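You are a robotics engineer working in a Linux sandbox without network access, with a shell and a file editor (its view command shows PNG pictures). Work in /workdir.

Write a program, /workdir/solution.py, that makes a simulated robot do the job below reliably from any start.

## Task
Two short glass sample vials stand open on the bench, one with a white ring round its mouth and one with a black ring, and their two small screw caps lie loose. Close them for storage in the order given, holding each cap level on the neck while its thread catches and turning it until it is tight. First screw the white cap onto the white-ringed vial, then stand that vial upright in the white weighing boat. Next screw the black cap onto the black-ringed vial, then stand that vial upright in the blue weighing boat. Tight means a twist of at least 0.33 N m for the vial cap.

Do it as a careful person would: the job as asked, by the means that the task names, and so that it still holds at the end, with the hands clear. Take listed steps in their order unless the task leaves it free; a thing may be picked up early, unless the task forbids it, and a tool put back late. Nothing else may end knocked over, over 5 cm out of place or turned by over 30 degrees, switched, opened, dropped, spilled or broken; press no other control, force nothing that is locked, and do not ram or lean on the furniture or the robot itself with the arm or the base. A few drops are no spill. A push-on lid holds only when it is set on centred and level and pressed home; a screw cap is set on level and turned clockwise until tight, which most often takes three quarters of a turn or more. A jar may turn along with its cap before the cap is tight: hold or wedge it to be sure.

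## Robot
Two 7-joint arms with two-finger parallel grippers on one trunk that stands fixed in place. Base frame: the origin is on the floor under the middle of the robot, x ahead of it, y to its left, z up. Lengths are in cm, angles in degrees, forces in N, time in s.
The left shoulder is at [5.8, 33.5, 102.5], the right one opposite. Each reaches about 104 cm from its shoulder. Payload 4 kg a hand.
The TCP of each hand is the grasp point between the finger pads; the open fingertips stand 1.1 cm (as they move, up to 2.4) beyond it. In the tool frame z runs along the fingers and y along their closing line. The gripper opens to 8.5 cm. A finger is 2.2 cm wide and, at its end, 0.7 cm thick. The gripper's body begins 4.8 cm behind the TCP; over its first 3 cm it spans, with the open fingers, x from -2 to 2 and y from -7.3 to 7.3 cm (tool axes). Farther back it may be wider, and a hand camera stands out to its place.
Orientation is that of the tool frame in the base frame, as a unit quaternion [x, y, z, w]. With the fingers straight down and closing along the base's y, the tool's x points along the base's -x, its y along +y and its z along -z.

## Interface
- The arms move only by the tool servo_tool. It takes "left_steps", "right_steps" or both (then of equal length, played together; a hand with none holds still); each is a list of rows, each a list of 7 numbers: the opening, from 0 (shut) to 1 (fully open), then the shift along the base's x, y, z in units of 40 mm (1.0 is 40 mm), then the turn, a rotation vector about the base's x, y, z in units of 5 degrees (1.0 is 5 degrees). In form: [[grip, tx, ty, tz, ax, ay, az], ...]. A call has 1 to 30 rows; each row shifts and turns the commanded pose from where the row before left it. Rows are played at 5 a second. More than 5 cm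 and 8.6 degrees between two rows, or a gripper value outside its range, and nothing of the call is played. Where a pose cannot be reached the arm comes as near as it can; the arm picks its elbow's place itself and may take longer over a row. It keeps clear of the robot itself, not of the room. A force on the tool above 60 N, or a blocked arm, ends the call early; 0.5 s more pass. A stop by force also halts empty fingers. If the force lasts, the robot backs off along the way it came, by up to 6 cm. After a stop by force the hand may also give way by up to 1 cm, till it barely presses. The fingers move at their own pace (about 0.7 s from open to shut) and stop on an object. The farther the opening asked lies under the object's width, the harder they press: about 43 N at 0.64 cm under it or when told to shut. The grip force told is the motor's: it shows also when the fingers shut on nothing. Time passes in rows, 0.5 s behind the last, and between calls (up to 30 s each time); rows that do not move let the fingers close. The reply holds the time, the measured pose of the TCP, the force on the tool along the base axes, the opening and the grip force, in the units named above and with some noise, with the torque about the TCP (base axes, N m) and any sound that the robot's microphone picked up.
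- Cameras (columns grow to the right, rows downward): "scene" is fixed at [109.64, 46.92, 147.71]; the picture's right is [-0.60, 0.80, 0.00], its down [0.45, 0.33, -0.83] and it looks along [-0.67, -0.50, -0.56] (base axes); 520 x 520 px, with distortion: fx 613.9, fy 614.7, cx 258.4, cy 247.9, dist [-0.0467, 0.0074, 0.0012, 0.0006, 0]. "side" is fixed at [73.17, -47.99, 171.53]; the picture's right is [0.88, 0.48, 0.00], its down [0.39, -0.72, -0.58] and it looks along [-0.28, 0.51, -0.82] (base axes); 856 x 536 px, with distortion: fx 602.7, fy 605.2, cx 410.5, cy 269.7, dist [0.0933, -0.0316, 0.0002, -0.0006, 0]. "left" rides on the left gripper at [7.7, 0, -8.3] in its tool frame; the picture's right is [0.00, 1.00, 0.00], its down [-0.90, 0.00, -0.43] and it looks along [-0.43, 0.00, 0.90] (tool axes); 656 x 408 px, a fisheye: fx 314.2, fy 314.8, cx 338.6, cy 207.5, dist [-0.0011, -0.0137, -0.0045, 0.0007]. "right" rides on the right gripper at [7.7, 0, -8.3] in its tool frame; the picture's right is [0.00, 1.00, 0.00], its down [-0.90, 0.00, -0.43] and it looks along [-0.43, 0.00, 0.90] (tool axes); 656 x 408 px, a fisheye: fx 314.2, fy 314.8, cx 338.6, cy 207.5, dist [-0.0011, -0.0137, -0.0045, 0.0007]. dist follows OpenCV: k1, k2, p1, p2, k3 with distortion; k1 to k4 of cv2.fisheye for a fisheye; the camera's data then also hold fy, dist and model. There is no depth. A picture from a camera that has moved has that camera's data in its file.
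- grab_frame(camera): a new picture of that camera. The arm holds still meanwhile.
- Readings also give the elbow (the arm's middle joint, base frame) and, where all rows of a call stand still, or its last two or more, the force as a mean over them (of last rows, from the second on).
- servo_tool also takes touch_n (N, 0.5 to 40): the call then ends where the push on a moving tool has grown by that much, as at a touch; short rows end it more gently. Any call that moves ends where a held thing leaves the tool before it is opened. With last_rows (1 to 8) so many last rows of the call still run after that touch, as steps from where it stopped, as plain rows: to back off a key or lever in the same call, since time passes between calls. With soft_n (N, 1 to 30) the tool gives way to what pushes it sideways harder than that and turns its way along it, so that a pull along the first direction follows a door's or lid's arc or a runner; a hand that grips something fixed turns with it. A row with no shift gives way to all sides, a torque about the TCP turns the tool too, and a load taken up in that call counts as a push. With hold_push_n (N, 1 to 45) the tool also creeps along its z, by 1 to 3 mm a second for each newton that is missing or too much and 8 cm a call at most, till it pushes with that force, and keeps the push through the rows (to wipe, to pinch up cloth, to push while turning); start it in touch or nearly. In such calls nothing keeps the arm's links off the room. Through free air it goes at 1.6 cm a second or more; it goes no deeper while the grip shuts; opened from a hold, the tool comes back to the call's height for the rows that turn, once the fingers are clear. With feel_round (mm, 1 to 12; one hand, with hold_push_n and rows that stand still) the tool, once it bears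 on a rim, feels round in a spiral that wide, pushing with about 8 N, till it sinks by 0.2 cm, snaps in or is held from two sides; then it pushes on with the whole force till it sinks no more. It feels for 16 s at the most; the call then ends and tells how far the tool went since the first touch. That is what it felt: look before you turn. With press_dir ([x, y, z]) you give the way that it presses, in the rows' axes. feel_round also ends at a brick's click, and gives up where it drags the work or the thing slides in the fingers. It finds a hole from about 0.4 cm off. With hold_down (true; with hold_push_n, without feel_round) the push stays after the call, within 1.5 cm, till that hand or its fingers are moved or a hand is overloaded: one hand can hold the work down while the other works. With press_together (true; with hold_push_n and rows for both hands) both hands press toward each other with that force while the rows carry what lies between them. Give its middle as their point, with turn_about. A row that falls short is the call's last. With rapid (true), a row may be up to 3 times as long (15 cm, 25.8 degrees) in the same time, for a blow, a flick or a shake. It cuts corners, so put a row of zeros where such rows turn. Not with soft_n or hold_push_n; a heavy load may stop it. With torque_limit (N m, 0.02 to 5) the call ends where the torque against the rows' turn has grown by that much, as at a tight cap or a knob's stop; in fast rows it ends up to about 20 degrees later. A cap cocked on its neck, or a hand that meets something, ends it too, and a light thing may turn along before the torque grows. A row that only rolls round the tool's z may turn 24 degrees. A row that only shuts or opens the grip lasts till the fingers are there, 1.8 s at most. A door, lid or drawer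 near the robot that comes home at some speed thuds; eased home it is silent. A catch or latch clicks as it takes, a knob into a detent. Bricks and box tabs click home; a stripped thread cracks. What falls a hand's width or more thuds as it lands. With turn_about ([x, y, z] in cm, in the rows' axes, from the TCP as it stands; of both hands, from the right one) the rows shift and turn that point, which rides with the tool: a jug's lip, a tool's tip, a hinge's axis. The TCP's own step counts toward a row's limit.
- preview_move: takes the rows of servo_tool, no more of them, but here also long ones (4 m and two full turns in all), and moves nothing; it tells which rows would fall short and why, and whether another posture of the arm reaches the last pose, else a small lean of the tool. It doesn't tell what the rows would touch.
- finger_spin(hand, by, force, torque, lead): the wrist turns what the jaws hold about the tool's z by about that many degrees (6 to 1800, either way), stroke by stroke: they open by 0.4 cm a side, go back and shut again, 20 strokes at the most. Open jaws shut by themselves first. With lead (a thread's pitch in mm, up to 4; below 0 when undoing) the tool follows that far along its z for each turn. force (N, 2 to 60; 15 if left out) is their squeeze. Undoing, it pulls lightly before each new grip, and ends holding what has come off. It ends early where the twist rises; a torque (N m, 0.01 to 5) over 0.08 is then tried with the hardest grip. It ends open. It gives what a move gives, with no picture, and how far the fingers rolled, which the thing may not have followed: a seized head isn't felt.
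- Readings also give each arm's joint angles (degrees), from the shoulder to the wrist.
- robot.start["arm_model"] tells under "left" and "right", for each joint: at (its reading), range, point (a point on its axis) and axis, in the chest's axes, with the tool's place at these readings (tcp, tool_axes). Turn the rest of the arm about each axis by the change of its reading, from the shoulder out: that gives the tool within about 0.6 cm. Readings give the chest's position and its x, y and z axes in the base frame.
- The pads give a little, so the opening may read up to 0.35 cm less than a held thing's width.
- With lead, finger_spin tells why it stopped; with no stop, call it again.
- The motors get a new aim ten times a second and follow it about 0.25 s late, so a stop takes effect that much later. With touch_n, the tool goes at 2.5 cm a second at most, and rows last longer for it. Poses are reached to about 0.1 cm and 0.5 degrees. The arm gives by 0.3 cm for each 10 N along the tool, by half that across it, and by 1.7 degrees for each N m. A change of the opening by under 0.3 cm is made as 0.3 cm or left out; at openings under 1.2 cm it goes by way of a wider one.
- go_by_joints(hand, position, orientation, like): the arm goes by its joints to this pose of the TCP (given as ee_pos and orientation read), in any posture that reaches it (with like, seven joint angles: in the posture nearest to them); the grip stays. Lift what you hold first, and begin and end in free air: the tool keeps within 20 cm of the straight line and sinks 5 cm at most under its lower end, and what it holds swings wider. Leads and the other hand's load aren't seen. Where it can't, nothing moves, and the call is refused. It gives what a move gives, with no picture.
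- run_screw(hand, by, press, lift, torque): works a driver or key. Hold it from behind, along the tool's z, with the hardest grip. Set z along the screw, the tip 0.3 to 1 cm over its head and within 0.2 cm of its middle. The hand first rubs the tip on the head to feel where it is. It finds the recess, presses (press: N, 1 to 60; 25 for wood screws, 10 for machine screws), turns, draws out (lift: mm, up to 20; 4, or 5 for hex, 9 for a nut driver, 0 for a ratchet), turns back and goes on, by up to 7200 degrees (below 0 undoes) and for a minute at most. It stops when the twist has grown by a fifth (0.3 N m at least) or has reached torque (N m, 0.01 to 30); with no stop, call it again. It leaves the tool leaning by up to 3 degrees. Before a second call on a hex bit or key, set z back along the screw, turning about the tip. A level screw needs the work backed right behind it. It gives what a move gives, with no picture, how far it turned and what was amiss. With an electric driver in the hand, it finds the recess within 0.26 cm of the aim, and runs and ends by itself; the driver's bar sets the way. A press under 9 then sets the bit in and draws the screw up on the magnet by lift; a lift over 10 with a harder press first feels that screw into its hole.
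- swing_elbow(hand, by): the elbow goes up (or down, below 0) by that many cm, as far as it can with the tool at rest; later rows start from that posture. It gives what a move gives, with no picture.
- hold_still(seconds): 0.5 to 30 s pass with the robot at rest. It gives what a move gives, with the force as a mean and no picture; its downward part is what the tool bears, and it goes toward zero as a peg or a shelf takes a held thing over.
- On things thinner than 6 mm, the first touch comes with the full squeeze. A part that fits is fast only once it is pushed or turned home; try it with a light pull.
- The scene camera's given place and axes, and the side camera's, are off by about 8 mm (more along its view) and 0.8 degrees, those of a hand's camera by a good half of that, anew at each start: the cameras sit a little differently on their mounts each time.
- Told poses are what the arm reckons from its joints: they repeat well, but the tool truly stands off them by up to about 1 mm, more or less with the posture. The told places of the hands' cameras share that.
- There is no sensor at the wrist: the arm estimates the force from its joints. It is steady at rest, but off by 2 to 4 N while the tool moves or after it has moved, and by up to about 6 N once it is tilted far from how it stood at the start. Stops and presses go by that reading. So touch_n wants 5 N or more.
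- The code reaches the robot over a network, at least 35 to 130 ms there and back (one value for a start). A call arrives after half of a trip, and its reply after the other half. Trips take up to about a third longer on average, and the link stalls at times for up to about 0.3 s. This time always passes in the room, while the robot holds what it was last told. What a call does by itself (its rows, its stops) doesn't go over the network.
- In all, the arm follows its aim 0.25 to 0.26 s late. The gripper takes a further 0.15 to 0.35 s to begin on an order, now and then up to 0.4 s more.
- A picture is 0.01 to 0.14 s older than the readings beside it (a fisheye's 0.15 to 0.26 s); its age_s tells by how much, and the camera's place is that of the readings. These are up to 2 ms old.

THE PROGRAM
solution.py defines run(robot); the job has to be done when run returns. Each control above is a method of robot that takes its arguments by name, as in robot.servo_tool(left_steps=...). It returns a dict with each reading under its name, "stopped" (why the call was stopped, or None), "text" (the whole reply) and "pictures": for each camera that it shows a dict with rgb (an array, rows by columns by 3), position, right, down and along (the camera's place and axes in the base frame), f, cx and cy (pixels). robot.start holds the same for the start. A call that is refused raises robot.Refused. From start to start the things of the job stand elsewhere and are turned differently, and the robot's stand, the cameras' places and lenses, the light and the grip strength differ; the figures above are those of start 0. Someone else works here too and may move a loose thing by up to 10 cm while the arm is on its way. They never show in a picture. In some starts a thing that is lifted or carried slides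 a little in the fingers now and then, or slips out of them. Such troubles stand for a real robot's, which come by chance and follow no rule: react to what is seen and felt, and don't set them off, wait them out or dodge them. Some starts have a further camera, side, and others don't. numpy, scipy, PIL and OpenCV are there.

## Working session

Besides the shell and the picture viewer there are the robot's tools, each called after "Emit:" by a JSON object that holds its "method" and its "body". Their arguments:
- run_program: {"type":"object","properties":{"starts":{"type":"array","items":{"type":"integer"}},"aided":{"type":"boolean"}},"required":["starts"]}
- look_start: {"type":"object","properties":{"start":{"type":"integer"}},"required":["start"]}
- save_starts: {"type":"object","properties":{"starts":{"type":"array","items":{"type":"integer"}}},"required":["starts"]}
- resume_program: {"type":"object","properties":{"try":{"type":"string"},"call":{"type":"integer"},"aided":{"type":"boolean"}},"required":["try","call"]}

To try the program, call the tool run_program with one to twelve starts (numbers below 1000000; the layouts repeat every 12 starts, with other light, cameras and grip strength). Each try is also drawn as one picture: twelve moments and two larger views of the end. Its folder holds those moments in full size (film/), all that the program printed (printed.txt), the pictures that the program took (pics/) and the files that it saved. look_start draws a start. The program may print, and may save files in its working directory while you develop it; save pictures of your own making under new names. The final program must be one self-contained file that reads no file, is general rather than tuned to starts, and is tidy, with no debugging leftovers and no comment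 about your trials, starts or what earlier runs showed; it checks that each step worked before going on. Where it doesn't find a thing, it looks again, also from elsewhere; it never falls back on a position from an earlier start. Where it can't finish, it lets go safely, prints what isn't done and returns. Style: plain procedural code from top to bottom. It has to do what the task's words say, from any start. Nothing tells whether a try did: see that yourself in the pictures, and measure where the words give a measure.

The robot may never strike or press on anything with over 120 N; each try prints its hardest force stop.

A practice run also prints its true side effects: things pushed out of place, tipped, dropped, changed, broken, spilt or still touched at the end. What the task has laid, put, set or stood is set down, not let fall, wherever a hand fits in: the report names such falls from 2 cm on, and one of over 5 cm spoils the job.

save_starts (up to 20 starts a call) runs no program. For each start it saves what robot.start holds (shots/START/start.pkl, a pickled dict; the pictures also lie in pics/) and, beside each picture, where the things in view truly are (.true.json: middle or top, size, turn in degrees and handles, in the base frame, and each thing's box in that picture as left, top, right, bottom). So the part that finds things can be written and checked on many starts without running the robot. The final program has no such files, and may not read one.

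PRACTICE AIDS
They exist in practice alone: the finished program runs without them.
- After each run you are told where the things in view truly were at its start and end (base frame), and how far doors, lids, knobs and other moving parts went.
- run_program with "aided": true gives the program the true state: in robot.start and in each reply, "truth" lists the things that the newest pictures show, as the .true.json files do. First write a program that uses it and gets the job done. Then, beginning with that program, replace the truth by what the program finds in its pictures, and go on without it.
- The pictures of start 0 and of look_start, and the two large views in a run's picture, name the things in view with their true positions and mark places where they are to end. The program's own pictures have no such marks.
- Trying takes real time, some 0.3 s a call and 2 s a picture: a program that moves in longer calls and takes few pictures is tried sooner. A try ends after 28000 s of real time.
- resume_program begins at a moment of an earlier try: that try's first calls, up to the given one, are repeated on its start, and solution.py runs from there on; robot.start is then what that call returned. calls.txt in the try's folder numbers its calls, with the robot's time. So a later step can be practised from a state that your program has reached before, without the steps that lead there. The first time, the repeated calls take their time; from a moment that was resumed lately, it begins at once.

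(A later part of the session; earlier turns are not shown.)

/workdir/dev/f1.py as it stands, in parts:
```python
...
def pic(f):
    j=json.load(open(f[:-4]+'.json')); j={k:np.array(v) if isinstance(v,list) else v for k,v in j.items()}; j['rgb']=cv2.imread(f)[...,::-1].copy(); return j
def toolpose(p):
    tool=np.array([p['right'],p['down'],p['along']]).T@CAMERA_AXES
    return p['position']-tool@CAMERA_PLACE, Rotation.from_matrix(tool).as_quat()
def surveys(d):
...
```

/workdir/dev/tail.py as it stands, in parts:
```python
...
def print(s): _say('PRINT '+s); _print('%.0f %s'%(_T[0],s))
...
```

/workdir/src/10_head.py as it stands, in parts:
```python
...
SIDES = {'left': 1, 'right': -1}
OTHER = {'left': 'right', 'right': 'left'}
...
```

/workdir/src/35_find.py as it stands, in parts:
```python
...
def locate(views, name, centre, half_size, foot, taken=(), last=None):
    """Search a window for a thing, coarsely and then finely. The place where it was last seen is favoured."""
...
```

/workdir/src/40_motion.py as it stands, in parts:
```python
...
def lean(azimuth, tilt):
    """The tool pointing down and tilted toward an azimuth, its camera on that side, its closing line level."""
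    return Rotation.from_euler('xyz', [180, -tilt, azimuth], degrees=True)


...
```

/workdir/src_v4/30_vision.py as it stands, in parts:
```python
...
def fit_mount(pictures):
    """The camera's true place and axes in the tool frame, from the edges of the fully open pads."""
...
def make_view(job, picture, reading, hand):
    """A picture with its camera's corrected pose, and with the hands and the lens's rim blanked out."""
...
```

```bash
cd /workdir && cat dev/ends.py; python dev/ends.py 22; ls runs/022_start13327/film
```

```text
import cv2,glob,json,numpy as np,sys
sys.path.insert(0,'/workdir/dev')
from data import LAY
exec(open('/workdir/src/10_head.py').read()+open('/workdir/src/30_vision.py').read())
tiles=[]
for d in sorted(glob.glob(f'/workdir/runs/{int(sys.argv[1]):03d}_start*'),key=lambda d:int(d.split('start')[1])):
    s=int(d.split('start')[1]); lay=LAY[s%12]
    fs=sorted(glob.glob(d+'/pics/*_left.png')+glob.glob(d+'/pics/*_right.png'))[-6:]; row=[]
    for boat in(lay[1],lay[3]):
        C=[]
        for f in fs:
            j=json.load(open(f[:-4]+'.json')); A=np.array([j['right'],j['down'],j['along']])
            q=(np.array([*boat,89.5])-j['position'])@A.T; uv=to_pixels(j,q); ang=np.degrees(np.arccos(q[2]/np.linalg.norm(q)))
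            C.append((abs(ang-33)+max(0,35-uv[1])+max(0,uv[1]-250),f,np.clip(uv,0,[655,407]).astype(int)))
        _,f,(x,y)=min(C,key=lambda c:c[0]); r=60
        im=cv2.copyMakeBorder(cv2.imread(f),r,r,r,r,0)[y:y+2*r,x:x+2*r]; row.append(cv2.resize(im,(190,190),interpolation=cv2.INTER_CUBIC))
    t=np.hstack(row); cv2.putText(t,str(s),(3,16),0,0.6,(0,255,255),2); tiles.append(t)
cv2.imwrite('/workdir/m.png',np.vstack([np.hstack(tiles[i:i+4]) for i in(0,4,8)]))
00_0s.png
01_27s.png
02_66s.png
03_96s.png
04_121s.png
05_156s.png
06_213s.png
07_264s.png
08_329s.png
09_410s.png
10_536s.png
11_636s.png
```

View /workdir/m.png

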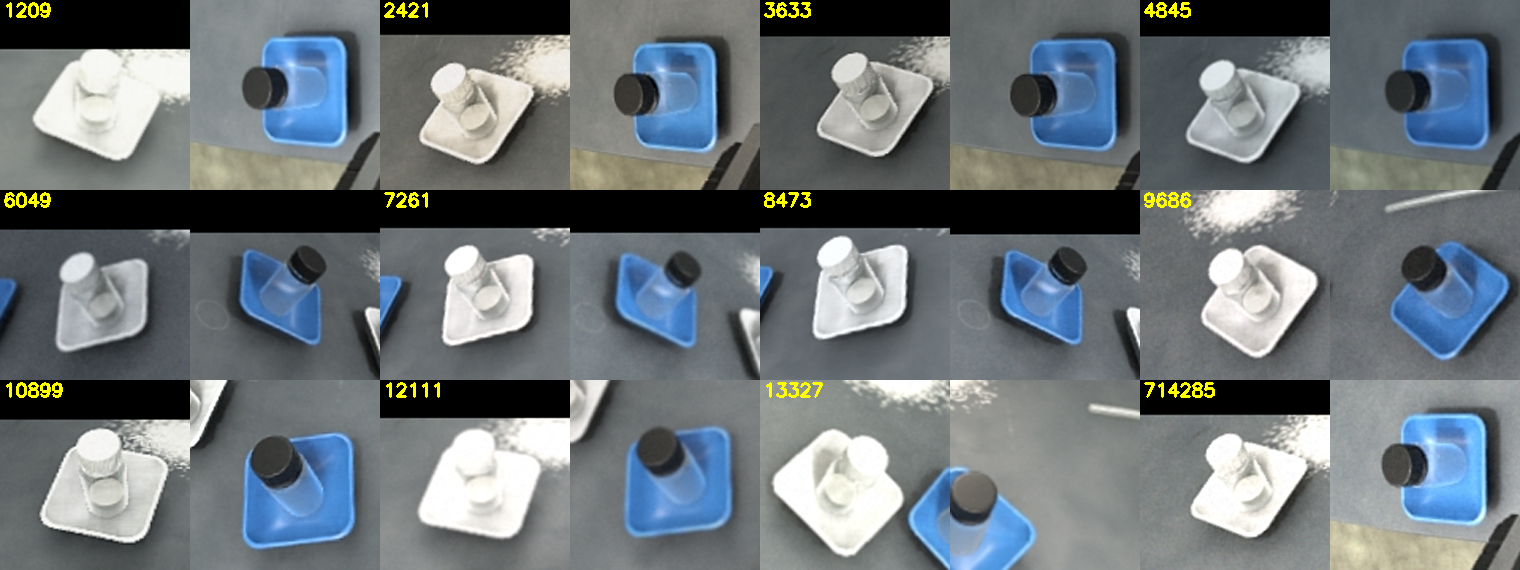

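View /workdir/runs/022_start13327/film.png

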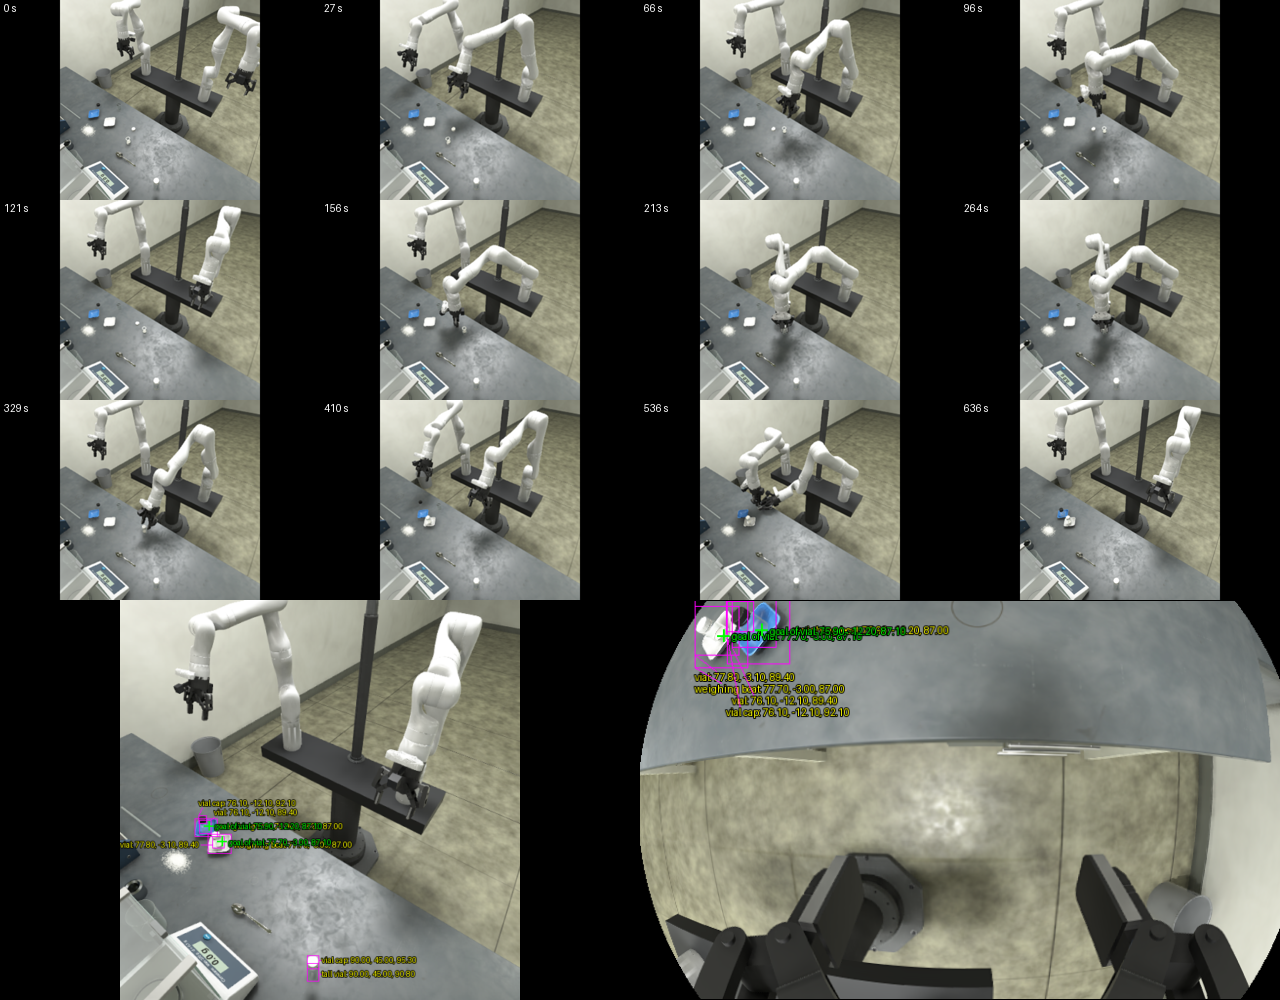

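```bash
cd /workdir && python - <<'E'
import sys; sys.path.insert(0,'dev')
from f1 import *
d='/workdir/runs/022_start13327'; S=surveys(d); job=SimpleNamespace(bench=86.,mount={})
job.mount={'left':fit_mount([e[1] for q in S[:3] for e in q]),'right':fit_mount([e[2] for q in S[:3] for e in q])}
for f in sorted(glob.glob(d+'/pics/*_left.png')+glob.glob(d+'/pics/*_right.png')):
    n=int(f.split('/')[-1][:3]); h=f.split('_')[-1][:-4]
    if not 195<n<300: continue
    p=pic(f); o=OTHER[h]; pos,q=toolpose(p)
    rd={h+'_ee_pos':pos,h+'_orientation':q,h+'_width':4.8,o+'_ee_pos':[50,42*SIDES[o],110],o+'_orientation':lean(0,20).as_quat(),o+'_width':8.5}
    b,s=locate([make_view(job,p,rd,h)],'blue boat',(78,-15),6,86.)
    print(n,h,pos.round(),b.round(1) if s>.3 else '-')
E
python -c "
for s in (20004,31045,47018,58311,64432,71009,88002,93331,104456,215577,326698,437819): print(s,s%12,end='; ')"
```

```text
206 left [ 62.  40. 105.] -
207 right [ 62.  -8. 105.] [ 79.6 -17.3]
209 left [ 62.  24. 105.] [ 80.6 -17.8]
210 right [ 62. -24. 105.] [ 79.4 -17.3]
213 left [ 62.   8. 105.] [ 80.5 -17.5]
214 right [ 62. -40. 105.] [ 79.8 -17.3]
219 left [66. 21. 98.] -
221 left [66. 20. 97.] -
227 left [72. -0. 95.] [ 79.9 -17.6]
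229 left [73. -1. 95.] [ 79.9 -17.6]
240 left [ 62.  40. 105.] -
241 right [ 62.  -8. 105.] [ 79.6 -17.3]
243 left [ 62.  24. 105.] [ 79.6 -17.6]
244 right [ 62. -24. 105.] [ 79.3 -17.3]
246 left [ 62.   8. 105.] [ 80.2 -17.8]
247 right [ 62. -40. 105.] [ 79.8 -17.3]
253 right [ 71. -23.  97.] [ 79.6 -17.3]
255 right [ 71. -23.  95.] [ 79.6 -17.3]
260 right [ 72. -23.  89.] [ 76.  -12.1]
273 left [ 62.  40. 105.] -
274 right [ 62.  -8. 105.] [ 75.8 -12.2]
277 left [ 62.  24. 105.] [ 76.4 -12.8]
278 right [ 62. -24. 105.] [ 75.8 -12.2]
280 left [ 62.   8. 105.] [ 76.4 -12.5]
281 right [ 62. -40. 105.] [ 76.  -12.2]
286 right [ 69. -24.  97.] [ 76.  -12.2]
288 right [ 69. -24.  95.] [ 75.9 -12.2]
294 right [ 69. -24.  89.] [ 76.  -12.5]
298 right [65. -7. 99.] [ 75.8 -12.1]
20004 0; 31045 1; 47018 2; 58311 3; 64432 4; 71009 5; 88002 6; 93331 7; 104456 8; 215577 9; 326698 10; 437819 11; 
```

Emit:
{"method": "run_program", "body": {"starts": [20004,31045,47018,58311,64432,71009,88002,93331,104456,215577,326698,437819]}}

```text
start 20004: the program ran to its end; ended at 559 s after 328 calls; force stops 0; side effects: none; picture: runs/023_start20004/film.png
truly, at the start (base frame, cm): vial middle [63.5, 26.4, 89.0], turned -28.0 degrees; weighing boat middle [76.6, 10.6, 87.0], turned -144.0 degrees; vial middle [56.7, -28.8, 89.0], turned -7.0 degrees; weighing boat middle [60.3, 2.4, 87.0], turned -30.0 degrees
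truly, at the end (base frame, cm): vial middle [76.7, 10.6, 89.4], turned -43.0 degrees; weighing boat middle [76.6, 10.6, 87.0], turned -144.0 degrees; vial middle [60.5, 2.5, 89.4], turned 19.0 degrees; weighing boat middle [60.3, 2.4, 87.0], turned -30.0 degrees; vial cap middle [85.0, 50.0, 95.3], turned -90.0 degrees; tall vial middle [85.0, 50.0, 90.8], turned -90.0 degrees; stirring rod middle [83.0, -30.0, 86.3], turned -88.0 degrees; teaspoon middle [84.0, 28.0, 86.7], turned -86.0 degrees; vial cap middle [60.5, 2.5, 92.1], turned -9.0 degrees; vial cap middle [76.7, 10.6, 92.1], turned 75.0 degrees
truly, parts that move: balance tare button slides from 0 (shut) to 2 (open) mm: -0 at the start, -0 to -0 on the way, -0 at the end; pellet press power button slides from 0 (shut) to 2 (open) mm: -0 at the start, -0 to -0 on the way, -0 at the end; pellet press release button slides from 0 (shut) to 2 (open) mm: -0 at the start, -0 to -0 on the way, -0 at the end; pellet press start button slides from 0 (shut) to 2 (open) mm: -0 at the start, -0 to -0 on the way, -0 at the end; pellet press guard door turns from 0 (shut) to 115 (open) degrees: 0 at the start, 0 to 0 on the way, 0 at the end; mixer cup slides from 0 (shut) to 3 (open) mm: -0 at the start, -0 to -0 on the way, -0 at the end; balance right door slides from 0 (shut) to 150 (open) mm: 0 at the start, 0 to 0 on the way, 0 at the end; top bench unit drawer slides from 0 (shut) to 475 (open) mm: 0 at the start, 0 to 0 on the way, 0 at the end
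Setback: the white cap is not where it was seen.
Both vials are closed tight and stand in their boats.

start 31045: the program ran to its end; ended at 674 s after 392 calls; force stops 0; side effects: none; picture: runs/023_start31045/film.png
truly, at the start (base frame, cm): vial middle [64.8, 25.2, 89.0], turned -164.0 degrees; weighing boat middle [85.1, 6.7, 87.0], turned 97.0 degrees; vial middle [73.0, 18.7, 89.0], turned 123.0 degrees; weighing boat middle [86.8, 19.4, 87.0], turned 163.0 degrees
truly, at the end (base frame, cm): vial middle [85.1, 6.7, 89.4], turned 168.0 degrees; weighing boat middle [85.1, 6.7, 87.0], turned 97.0 degrees; vial middle [86.8, 19.5, 89.4], turned 126.0 degrees; weighing boat middle [86.8, 19.4, 87.0], turned 163.0 degrees
truly, parts that move: pellet press power button slides from 0 (shut) to 2 (open) mm: -0 at the start, -0 to -0 on the way, -0 at the end; mixer cup slides from 0 (shut) to 3 (open) mm: -0 at the start, -0 to -0 on the way, -0 at the end; balance tare button slides from 0 (shut) to 2 (open) mm: -0 at the start, -0 to -0 on the way, -0 at the end; pellet press release button slides from 0 (shut) to 2 (open) mm: -0 at the start, -0 to -0 on the way, -0 at the end; balance right door slides from 0 (shut) to 150 (open) mm: 0 at the start, 0 to 0 on the way, 0 at the end; pellet press start button slides from 0 (shut) to 2 (open) mm: -0 at the start, -0 to -0 on the way, -0 at the end
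Both vials are closed tight and stand in their boats.

start 47018: the program ran to its end; ended at 731 s after 423 calls; force stops 0; side effects: none; picture: runs/023_start47018/film.png
truly, at the start (base frame, cm): vial middle [79.4, 0.1, 89.0], turned 163.0 degrees; weighing boat middle [79.3, -9.0, 87.0], turned -33.0 degrees; vial middle [68.5, 2.0, 89.0], turned 127.0 degrees; weighing boat middle [77.9, -25.6, 87.0], turned 142.0 degrees; vial cap middle [72.0, -18.0, 86.6], turned -90.0 degrees
truly, at the end (base frame, cm): vial middle [79.5, -9.0, 89.4], turned 150.0 degrees; weighing boat middle [79.3, -9.0, 87.0], turned -33.0 degrees; vial middle [78.1, -25.6, 89.4], turned 81.0 degrees; weighing boat middle [77.9, -25.6, 87.0], turned 142.0 degrees; vial cap middle [78.1, -25.6, 92.1], turned -55.0 degrees; vial cap middle [90.0, 50.0, 95.3], turned -90.0 degrees
truly, parts that move: balance tare button slides from 0 (shut) to 2 (open) mm: -0 at the start, -0 to -0 on the way, -0 at the end; pellet press power button slides from 0 (shut) to 2 (open) mm: -0 at the start, -0 to -0 on the way, -0 at the end; pellet press release button slides from 0 (shut) to 2 (open) mm: -0 at the start, -0 to -0 on the way, -0 at the end; pellet press start button slides from 0 (shut) to 2 (open) mm: -0 at the start, -0 to -0 on the way, -0 at the end; pellet press guard door turns from 0 (shut) to 115 (open) degrees: 0 at the start, 0 to 0 on the way, 0 at the end; mixer cup slides from 0 (shut) to 3 (open) mm: -0 at the start, -0 to -0 on the way, -0 at the end; balance right door slides from 0 (shut) to 150 (open) mm: 0 at the start, 0 to 0 on the way, 0 at the end
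Both vials are closed tight and stand in their boats.

start 58311: the program ran to its end; ended at 693 s after 405 calls; force stops 0; side effects: none; picture: runs/023_start58311/film.png
truly, at the start (base frame, cm): vial middle [73.5, -0.5, 89.0], turned 101.0 degrees; weighing boat middle [83.7, -4.4, 87.0], turned 164.0 degrees; vial middle [63.3, -21.7, 89.0], turned -59.0 degrees; weighing boat middle [76.0, -14.6, 87.0], turned -176.0 degrees; vial cap middle [72.0, -23.0, 86.6], turned -90.0 degrees; vial cap middle [72.0, 13.0, 86.6], turned -90.0 degrees
truly, at the end (base frame, cm): vial middle [83.7, -4.3, 89.4], turned 94.0 degrees; weighing boat middle [83.7, -4.4, 87.0], turned 165.0 degrees; vial middle [76.1, -14.6, 89.4], turned -59.0 degrees; weighing boat middle [76.0, -14.6, 87.0], turned -176.0 degrees; vial cap middle [76.1, -14.6, 92.1], turned -24.0 degrees; vial cap middle [90.0, 45.0, 95.3], turned -90.0 degrees; tall vial middle [90.0, 45.0, 90.8], turned -90.0 degrees
truly, parts that move: pellet press power button slides from 0 (shut) to 2 (open) mm: -0 at the start, -0 to -0 on the way, -0 at the end; balance tare button slides from 0 (shut) to 2 (open) mm: -0 at the start, -0 to -0 on the way, -0 at the end; pellet press release button slides from 0 (shut) to 2 (open) mm: -0 at the start, -0 to -0 on the way, -0 at the end; mixer cup slides from 0 (shut) to 3 (open) mm: -0 at the start, -0 to -0 on the way, -0 at the end; pellet press start button slides from 0 (shut) to 2 (open) mm: -0 at the start, -0 to -0 on the way, -0 at the end; pellet press guard door turns from 0 (shut) to 115 (open) degrees: 0 at the start, 0 to 0 on the way, 0 at the end; balance right door slides from 0 (shut) to 150 (open) mm: 0 at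 the start, 0 to 0 on the way, 0 at the end
Both vials are closed tight and stand in their boats.

start 64432: the program ran to its end; ended at 674 s after 393 calls; force stops 0; side effects: none; picture: runs/023_start64432/film.png
truly, at the start (base frame, cm): vial middle [83.8, -2.0, 89.0], turned -50.0 degrees; weighing boat middle [62.8, 21.5, 87.0], turned 25.0 degrees; vial middle [61.0, 10.7, 89.0], turned 64.0 degrees; weighing boat middle [74.8, 3.9, 87.0], turned -66.0 degrees; vial cap middle [72.0, -18.0, 86.6], turned -90.0 degrees
truly, at the end (base frame, cm): vial middle [63.0, 21.7, 89.4], turned -28.0 degrees; weighing boat middle [62.8, 21.5, 87.0], turned 25.0 degrees; vial middle [75.0, 3.9, 89.4], turned 52.0 degrees; weighing boat middle [74.8, 3.9, 87.0], turned -66.0 degrees; vial cap middle [63.0, 21.7, 92.1], turned -76.0 degrees; vial cap middle [90.0, 50.0, 95.3], turned -90.0 degrees
truly, parts that move: balance tare button slides from 0 (shut) to 2 (open) mm: -0 at the start, -0 to -0 on the way, -0 at the end; pellet press power button slides from 0 (shut) to 2 (open) mm: -0 at the start, -0 to -0 on the way, -0 at the end; pellet press release button slides from 0 (shut) to 2 (open) mm: -0 at the start, -0 to -0 on the way, -0 at the end; pellet press start button slides from 0 (shut) to 2 (open) mm: -0 at the start, -0 to -0 on the way, -0 at the end; pellet press guard door turns from 0 (shut) to 115 (open) degrees: 0 at the start, 0 to 0 on the way, 0 at the end; mixer cup slides from 0 (shut) to 3 (open) mm: -0 at the start, -0 to -0 on the way, -0 at the end
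Both vials are closed tight and stand in their boats.

start 71009: the program ran to its end; ended at 573 s after 322 calls; force stops 0; side effects: none; picture: runs/023_start71009/film.png
truly, at the start (base frame, cm): vial middle [63.9, 8.0, 89.0], turned 126.0 degrees; weighing boat middle [57.0, 9.7, 87.0], turned -94.0 degrees; vial middle [56.0, -2.4, 89.0], turned 121.0 degrees; weighing boat middle [69.0, -6.0, 87.0], turned 116.0 degrees; vial cap middle [67.0, 18.0, 86.6], turned -90.0 degrees; vial cap middle [67.0, -18.0, 86.6], turned -90.0 degrees
truly, at the end (base frame, cm): vial middle [57.1, 9.5, 89.4], turned 125.0 degrees; weighing boat middle [57.1, 9.7, 87.0], turned -94.0 degrees; vial middle [69.1, -6.0, 89.4], turned 114.0 degrees; weighing boat middle [69.0, -6.0, 87.0], turned 116.0 degrees; vial cap middle [57.1, 9.5, 92.1], turned 87.0 degrees; vial cap middle [85.0, 50.0, 95.3], turned -90.0 degrees; tall vial middle [85.0, 50.0, 90.8], turned -90.0 degrees; stirring rod middle [83.0, -30.0, 86.3], turned -88.0 degrees; teaspoon middle [84.0, 28.0, 86.7], turned -86.0 degrees; vial cap middle [69.1, -6.0, 92.1], turned 3.0 degrees
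truly, parts that move: balance tare button slides from 0 (shut) to 2 (open) mm: -0 at the start, -0 to -0 on the way, -0 at the end; pellet press power button slides from 0 (shut) to 2 (open) mm: -0 at the start, -0 to -0 on the way, -0 at the end; pellet press release button slides from 0 (shut) to 2 (open) mm: -0 at the start, -0 to -0 on the way, -0 at the end; pellet press start button slides from 0 (shut) to 2 (open) mm: -0 at the start, -0 to -0 on the way, -0 at the end; pellet press guard door turns from 0 (shut) to 115 (open) degrees: 0 at the start, 0 to 0 on the way, 0 at the end; mixer cup slides from 0 (shut) to 3 (open) mm: -0 at the start, -0 to -0 on the way, -0 at the end; balance right door slides from 0 (shut) to 150 (open) mm: 0 at the start, 0 to 0 on the way, 0 at the end
Both vials are closed tight and stand in their boats.

start 88002: the program ran to its end; ended at 703 s after 409 calls; force stops 0; side effects: none; picture: runs/023_start88002/film.png
truly, at the start (base frame, cm): vial middle [76.8, 9.5, 89.0], turned -50.0 degrees; weighing boat middle [74.0, -1.6, 87.0], turned 129.0 degrees; vial middle [59.7, -14.9, 89.0], turned -53.0 degrees; weighing boat middle [62.4, -6.7, 87.0], turned -115.0 degrees; vial cap middle [72.0, -23.0, 86.6], turned -90.0 degrees
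truly, at the end (base frame, cm): vial middle [74.0, -1.6, 89.4], turned -59.0 degrees; weighing boat middle [74.0, -1.6, 87.0], turned 129.0 degrees; vial middle [62.5, -6.7, 89.4], turned -46.0 degrees; weighing boat middle [62.4, -6.7, 87.0], turned -115.0 degrees; vial cap middle [62.5, -6.7, 92.1], turned 8.0 degrees; vial cap middle [90.0, 45.0, 95.3], turned -90.0 degrees; tall vial middle [90.0, 45.0, 90.8], turned -90.0 degrees
truly, parts that move: pellet press power button slides from 0 (shut) to 2 (open) mm: -0 at the start, -0 to -0 on the way, -0 at the end; balance tare button slides from 0 (shut) to 2 (open) mm: -0 at the start, -0 to -0 on the way, -0 at the end; pellet press release button slides from 0 (shut) to 2 (open) mm: -0 at the start, -0 to -0 on the way, -0 at the end; mixer cup slides from 0 (shut) to 3 (open) mm: -0 at the start, -0 to -0 on the way, -0 at the end; pellet press start button slides from 0 (shut) to 2 (open) mm: -0 at the start, -0 to -0 on the way, -0 at the end; pellet press guard door turns from 0 (shut) to 115 (open) degrees: 0 at the start, 0 to 0 on the way, 0 at the end; balance right door slides from 0 (shut) to 150 (open) mm: 0 at the start, 0 to 0 on the way, 0 at the end
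Both vials are closed tight and stand in their boats.

start 93331: the program ran to its end; ended at 679 s after 394 calls; force stops 0; side effects: none; picture: runs/023_start93331/film.png
truly, at the start (base frame, cm): vial middle [80.5, 17.1, 89.0], turned 14.0 degrees; weighing boat middle [77.7, -3.0, 87.0], turned -137.0 degrees; vial middle [65.1, -7.3, 89.0], turned 165.0 degrees; weighing boat middle [79.7, -17.2, 87.0], turned -130.0 degrees; vial cap middle [72.0, -23.0, 86.6], turned -90.0 degrees
truly, at the end (base frame, cm): vial middle [77.7, -3.1, 89.4], turned -6.0 degrees; weighing boat middle [77.7, -3.0, 87.0], turned -136.0 degrees; vial middle [80.0, -17.2, 89.4], turned 147.0 degrees; weighing boat middle [79.7, -17.2, 87.0], turned -130.0 degrees; vial cap middle [90.0, 45.0, 95.3], turned -90.0 degrees; vial cap middle [80.0, -17.2, 92.1], turned -32.0 degrees; tall vial middle [90.0, 45.0, 90.8], turned -90.0 degrees
truly, parts that move: pellet press power button slides from 0 (shut) to 2 (open) mm: -0 at the start, -0 to -0 on the way, -0 at the end; balance tare button slides from 0 (shut) to 2 (open) mm: -0 at the start, -0 to -0 on the way, -0 at the end; pellet press release button slides from 0 (shut) to 2 (open) mm: -0 at the start, -0 to -0 on the way, -0 at the end; mixer cup slides from 0 (shut) to 3 (open) mm: -0 at the start, -0 to -0 on the way, -0 at the end; pellet press start button slides from 0 (shut) to 2 (open) mm: -0 at the start, -0 to -0 on the way, -0 at the end; pellet press guard door turns from 0 (shut) to 115 (open) degrees: 0 at the start, 0 to 0 on the way, 0 at the end; balance right door slides from 0 (shut) to 150 (open) mm: 0 at the start, 0 to 0 on the way, 0 at the end; balance left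 door slides from 0 (shut) to 150 (open) mm: 0 at the start, 0 to 0 on the way, 0 at the end
Both vials are closed tight and stand in their boats.

start 104456: the program ran to its end; ended at 504 s after 306 calls; force stops 0; side effects: none; picture: runs/023_start104456/film.png
truly, at the start (base frame, cm): vial middle [69.5, 22.2, 89.0], turned 3.0 degrees; weighing boat middle [63.7, 6.8, 87.0], turned 128.0 degrees; vial middle [67.9, -28.4, 89.0], turned 150.0 degrees; weighing boat middle [67.9, -8.2, 87.0], turned 74.0 degrees; vial cap middle [67.0, 18.0, 86.6], turned -90.0 degrees; vial cap middle [67.0, -18.0, 86.6], turned -90.0 degrees
truly, at the end (base frame, cm): vial middle [63.8, 6.7, 89.4], turned -10.0 degrees; weighing boat middle [63.7, 6.8, 87.0], turned 128.0 degrees; vial middle [68.0, -8.2, 89.4], turned 164.0 degrees; weighing boat middle [67.9, -8.2, 87.0], turned 74.0 degrees; vial cap middle [85.0, 50.0, 95.3], turned -90.0 degrees; tall vial middle [85.0, 50.0, 90.8], turned -90.0 degrees; vial cap middle [63.8, 6.7, 92.1], turned -4.0 degrees; vial cap middle [68.0, -8.2, 92.1], turned -14.0 degrees; stirring rod middle [83.0, -30.0, 86.3], turned -88.0 degrees; teaspoon middle [84.0, 28.0, 86.7], turned -86.0 degrees
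truly, parts that move: balance tare button slides from 0 (shut) to 2 (open) mm: -0 at the start, -0 to -0 on the way, -0 at the end; pellet press power button slides from 0 (shut) to 2 (open) mm: -0 at the start, -0 to -0 on the way, -0 at the end; pellet press release button slides from 0 (shut) to 2 (open) mm: -0 at the start, -0 to -0 on the way, -0 at the end; pellet press start button slides from 0 (shut) to 2 (open) mm: -0 at the start, -0 to -0 on the way, -0 at the end; pellet press guard door turns from 0 (shut) to 115 (open) degrees: 0 at the start, 0 to 0 on the way, 0 at the end; mixer cup slides from 0 (shut) to 3 (open) mm: -0 at the start, -0 to -0 on the way, -0 at the end; balance right door slides from 0 (shut) to 150 (open) mm: 0 at the start, 0 to 0 on the way, 0 at the end; pellet press ram slides from 0 (shut) to 10 (open) mm: -0 at the start, -0 to -0 on the way, -0 at the end
Both vials are closed tight and stand in their boats.

start 215577: the program ran to its end; ended at 677 s after 414 calls; force stops 0; side effects: none; picture: runs/023_start215577/film.png
truly, at the start (base frame, cm): vial middle [74.1, 2.1, 89.0], turned -60.0 degrees; weighing boat middle [84.6, 5.8, 87.0], turned 153.0 degrees; vial middle [79.3, -15.4, 89.0], turned -122.0 degrees; weighing boat middle [62.9, -5.1, 87.0], turned -179.0 degrees; vial cap middle [72.0, 23.0, 86.6], turned -90.0 degrees; vial cap middle [72.0, -13.0, 86.6], turned -90.0 degrees
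truly, at the end (base frame, cm): vial middle [84.6, 5.7, 89.4], turned -66.0 degrees; weighing boat middle [84.6, 5.8, 87.0], turned 153.0 degrees; vial middle [63.2, -5.1, 89.4], turned -110.0 degrees; weighing boat middle [62.9, -5.1, 87.0], turned -179.0 degrees; vial cap middle [63.2, -5.1, 92.1], turned -11.0 degrees; vial cap middle [90.0, 55.0, 95.3], turned -90.0 degrees
truly, parts that move: balance tare button slides from 0 (shut) to 2 (open) mm: -0 at the start, -0 to -0 on the way, -0 at the end; pellet press power button slides from 0 (shut) to 2 (open) mm: -0 at the start, -0 to -0 on the way, -0 at the end; pellet press release button slides from 0 (shut) to 2 (open) mm: -0 at the start, -0 to -0 on the way, -0 at the end; pellet press start button slides from 0 (shut) to 2 (open) mm: -0 at the start, -0 to -0 on the way, -0 at the end; mixer cup slides from 0 (shut) to 3 (open) mm: -0 at the start, -0 to -0 on the way, -0 at the end; pellet press guard door turns from 0 (shut) to 115 (open) degrees: 0 at the start, 0 to 0 on the way, 0 at the end; balance right door slides from 0 (shut) to 150 (open) mm: 0 at the start, 0 to 0 on the way, 0 at the end; pellet press ram slides from 0 (shut) to 10 (open) mm: -0 at the start, -0 to -0 on the way, -0 at the end
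Both vials are closed tight and stand in their boats.

start 326698: the program ran to its end; ended at 498 s after 297 calls; force stops 0; side effects: none; picture: runs/023_start326698/film.png
truly, at the start (base frame, cm): vial middle [55.7, 28.0, 89.0], turned 134.0 degrees; weighing boat middle [70.6, 7.6, 87.0], turned 96.0 degrees; vial middle [65.9, -23.8, 89.0], turned -84.0 degrees; weighing boat middle [73.5, -1.8, 87.0], turned -179.0 degrees; vial cap middle [67.0, -18.0, 86.6], turned -90.0 degrees
truly, at the end (base frame, cm): vial middle [70.9, 7.5, 89.4], turned 110.0 degrees; weighing boat middle [70.6, 7.6, 87.0], turned 96.0 degrees; vial middle [73.7, -1.7, 89.4], turned -72.0 degrees; weighing boat middle [73.5, -1.8, 87.0], turned -179.0 degrees; vial cap middle [85.0, 50.0, 95.3], turned -90.0 degrees; tall vial middle [85.0, 50.0, 90.8], turned -90.0 degrees; stirring rod middle [83.0, -30.0, 86.3], turned -88.0 degrees; vial cap middle [70.9, 7.5, 92.1], turned 70.0 degrees; teaspoon middle [84.0, 28.0, 86.7], turned -86.0 degrees
truly, parts that move: balance tare button slides from 0 (shut) to 2 (open) mm: -0 at the start, -0 to -0 on the way, -0 at the end; pellet press power button slides from 0 (shut) to 2 (open) mm: -0 at the start, -0 to -0 on the way, -0 at the end; pellet press release button slides from 0 (shut) to 2 (open) mm: -0 at the start, -0 to -0 on the way, -0 at the end; pellet press start button slides from 0 (shut) to 2 (open) mm: -0 at the start, -0 to -0 on the way, -0 at the end; pellet press guard door turns from 0 (shut) to 115 (open) degrees: 0 at the start, 0 to 0 on the way, 0 at the end; mixer cup slides from 0 (shut) to 3 (open) mm: -0 at the start, -0 to -0 on the way, -0 at the end; balance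 right door slides from 0 (shut) to 150 (open) mm: 0 at the start, 0 to 0 on the way, 0 at the end; pellet press ram slides from 0 (shut) to 10 (open) mm: -0 at the start, -0 to -0 on the way, -0 at the end
Both vials are closed tight and stand in their boats.

start 437819: the program ran to its end; ended at 595 s after 359 calls; force stops 0; side effects: none; picture: runs/023_start437819/film.png
truly, at the start (base frame, cm): vial middle [65.5, 37.3, 89.0], turned -88.0 degrees; weighing boat middle [76.4, 6.4, 87.0], turned -163.0 degrees; vial middle [63.5, -18.0, 89.0], turned 100.0 degrees; weighing boat middle [80.7, 16.4, 87.0], turned 96.0 degrees; vial cap middle [72.0, 23.0, 86.6], turned -90.0 degrees
truly, at the end (base frame, cm): vial middle [76.6, 6.3, 89.4], turned -112.0 degrees; weighing boat middle [76.4, 6.4, 87.0], turned -163.0 degrees; vial middle [80.8, 16.3, 89.4], turned 122.0 degrees; weighing boat middle [80.7, 16.4, 87.0], turned 96.0 degrees; vial cap middle [80.8, 16.3, 92.1], turned -5.0 degrees; vial cap middle [90.0, 55.0, 95.3], turned -90.0 degrees
truly, parts that move: balance tare button slides from 0 (shut) to 2 (open) mm: -0 at the start, -0 to -0 on the way, -0 at the end; pellet press power button slides from 0 (shut) to 2 (open) mm: -0 at the start, -0 to -0 on the way, -0 at the end; pellet press release button slides from 0 (shut) to 2 (open) mm: -0 at the start, -0 to -0 on the way, -0 at the end; pellet press start button slides from 0 (shut) to 2 (open) mm: -0 at the start, -0 to -0 on the way, -0 at the end; mixer cup slides from 0 (shut) to 3 (open) mm: -0 at the start, -0 to -0 on the way, -0 at the end; pellet press guard door turns from 0 (shut) to 115 (open) degrees: 0 at the start, 0 to 0 on the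 way, 0 at the end; top bench unit drawer slides from 0 (shut) to 475 (open) mm: 0 at the start, 0 to 0 on the way, 0 at the end
Both vials are closed tight and stand in their boats.
```

```bash
cd /workdir && python dev/ends.py 23 && cp m.png e.png; ls runs/023_start20004/pics/*.png | xargs -n1 basename | head -32 | tr '\n' ' '; python - <<'E'
import cv2,glob,numpy as np
fs=[f for f in sorted(glob.glob('/workdir/runs/023_start20004/pics/*.png')) if 8<int(f.split('/')[-1][:3])<70 and 'left' in f][:9]
T=[]
for f in fs:
    im=cv2.resize(cv2.imread(f),(492,306)); cv2.putText(im,f.split('/')[-1],(3,16),0,.6,(0,255,255),2); T.append(im)
while len(T)%3: T.append(T[0]*0)
cv2.imwrite('/workdir/m.png',np.vstack([np.hstack(T[i:i+3]) for i in range(0,len(T),3)]))
E
```

```text
000_left.png 000_right.png 000_scene.png 000_side.png 009_left.png 010_right.png 012_left.png 013_right.png 016_left.png 017_right.png 024_left.png 032_left.png 033_right.png 035_left.png 036_right.png 039_left.png 040_right.png 047_left.png 049_left.png 055_left.png 061_left.png 065_right.png 067_right.png 073_left.png 170_left.png 171_right.png 173_left.png 174_right.png 176_left.png 177_right.png 183_left.png 185_left.png xargs: basename: terminated by signal 13
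```

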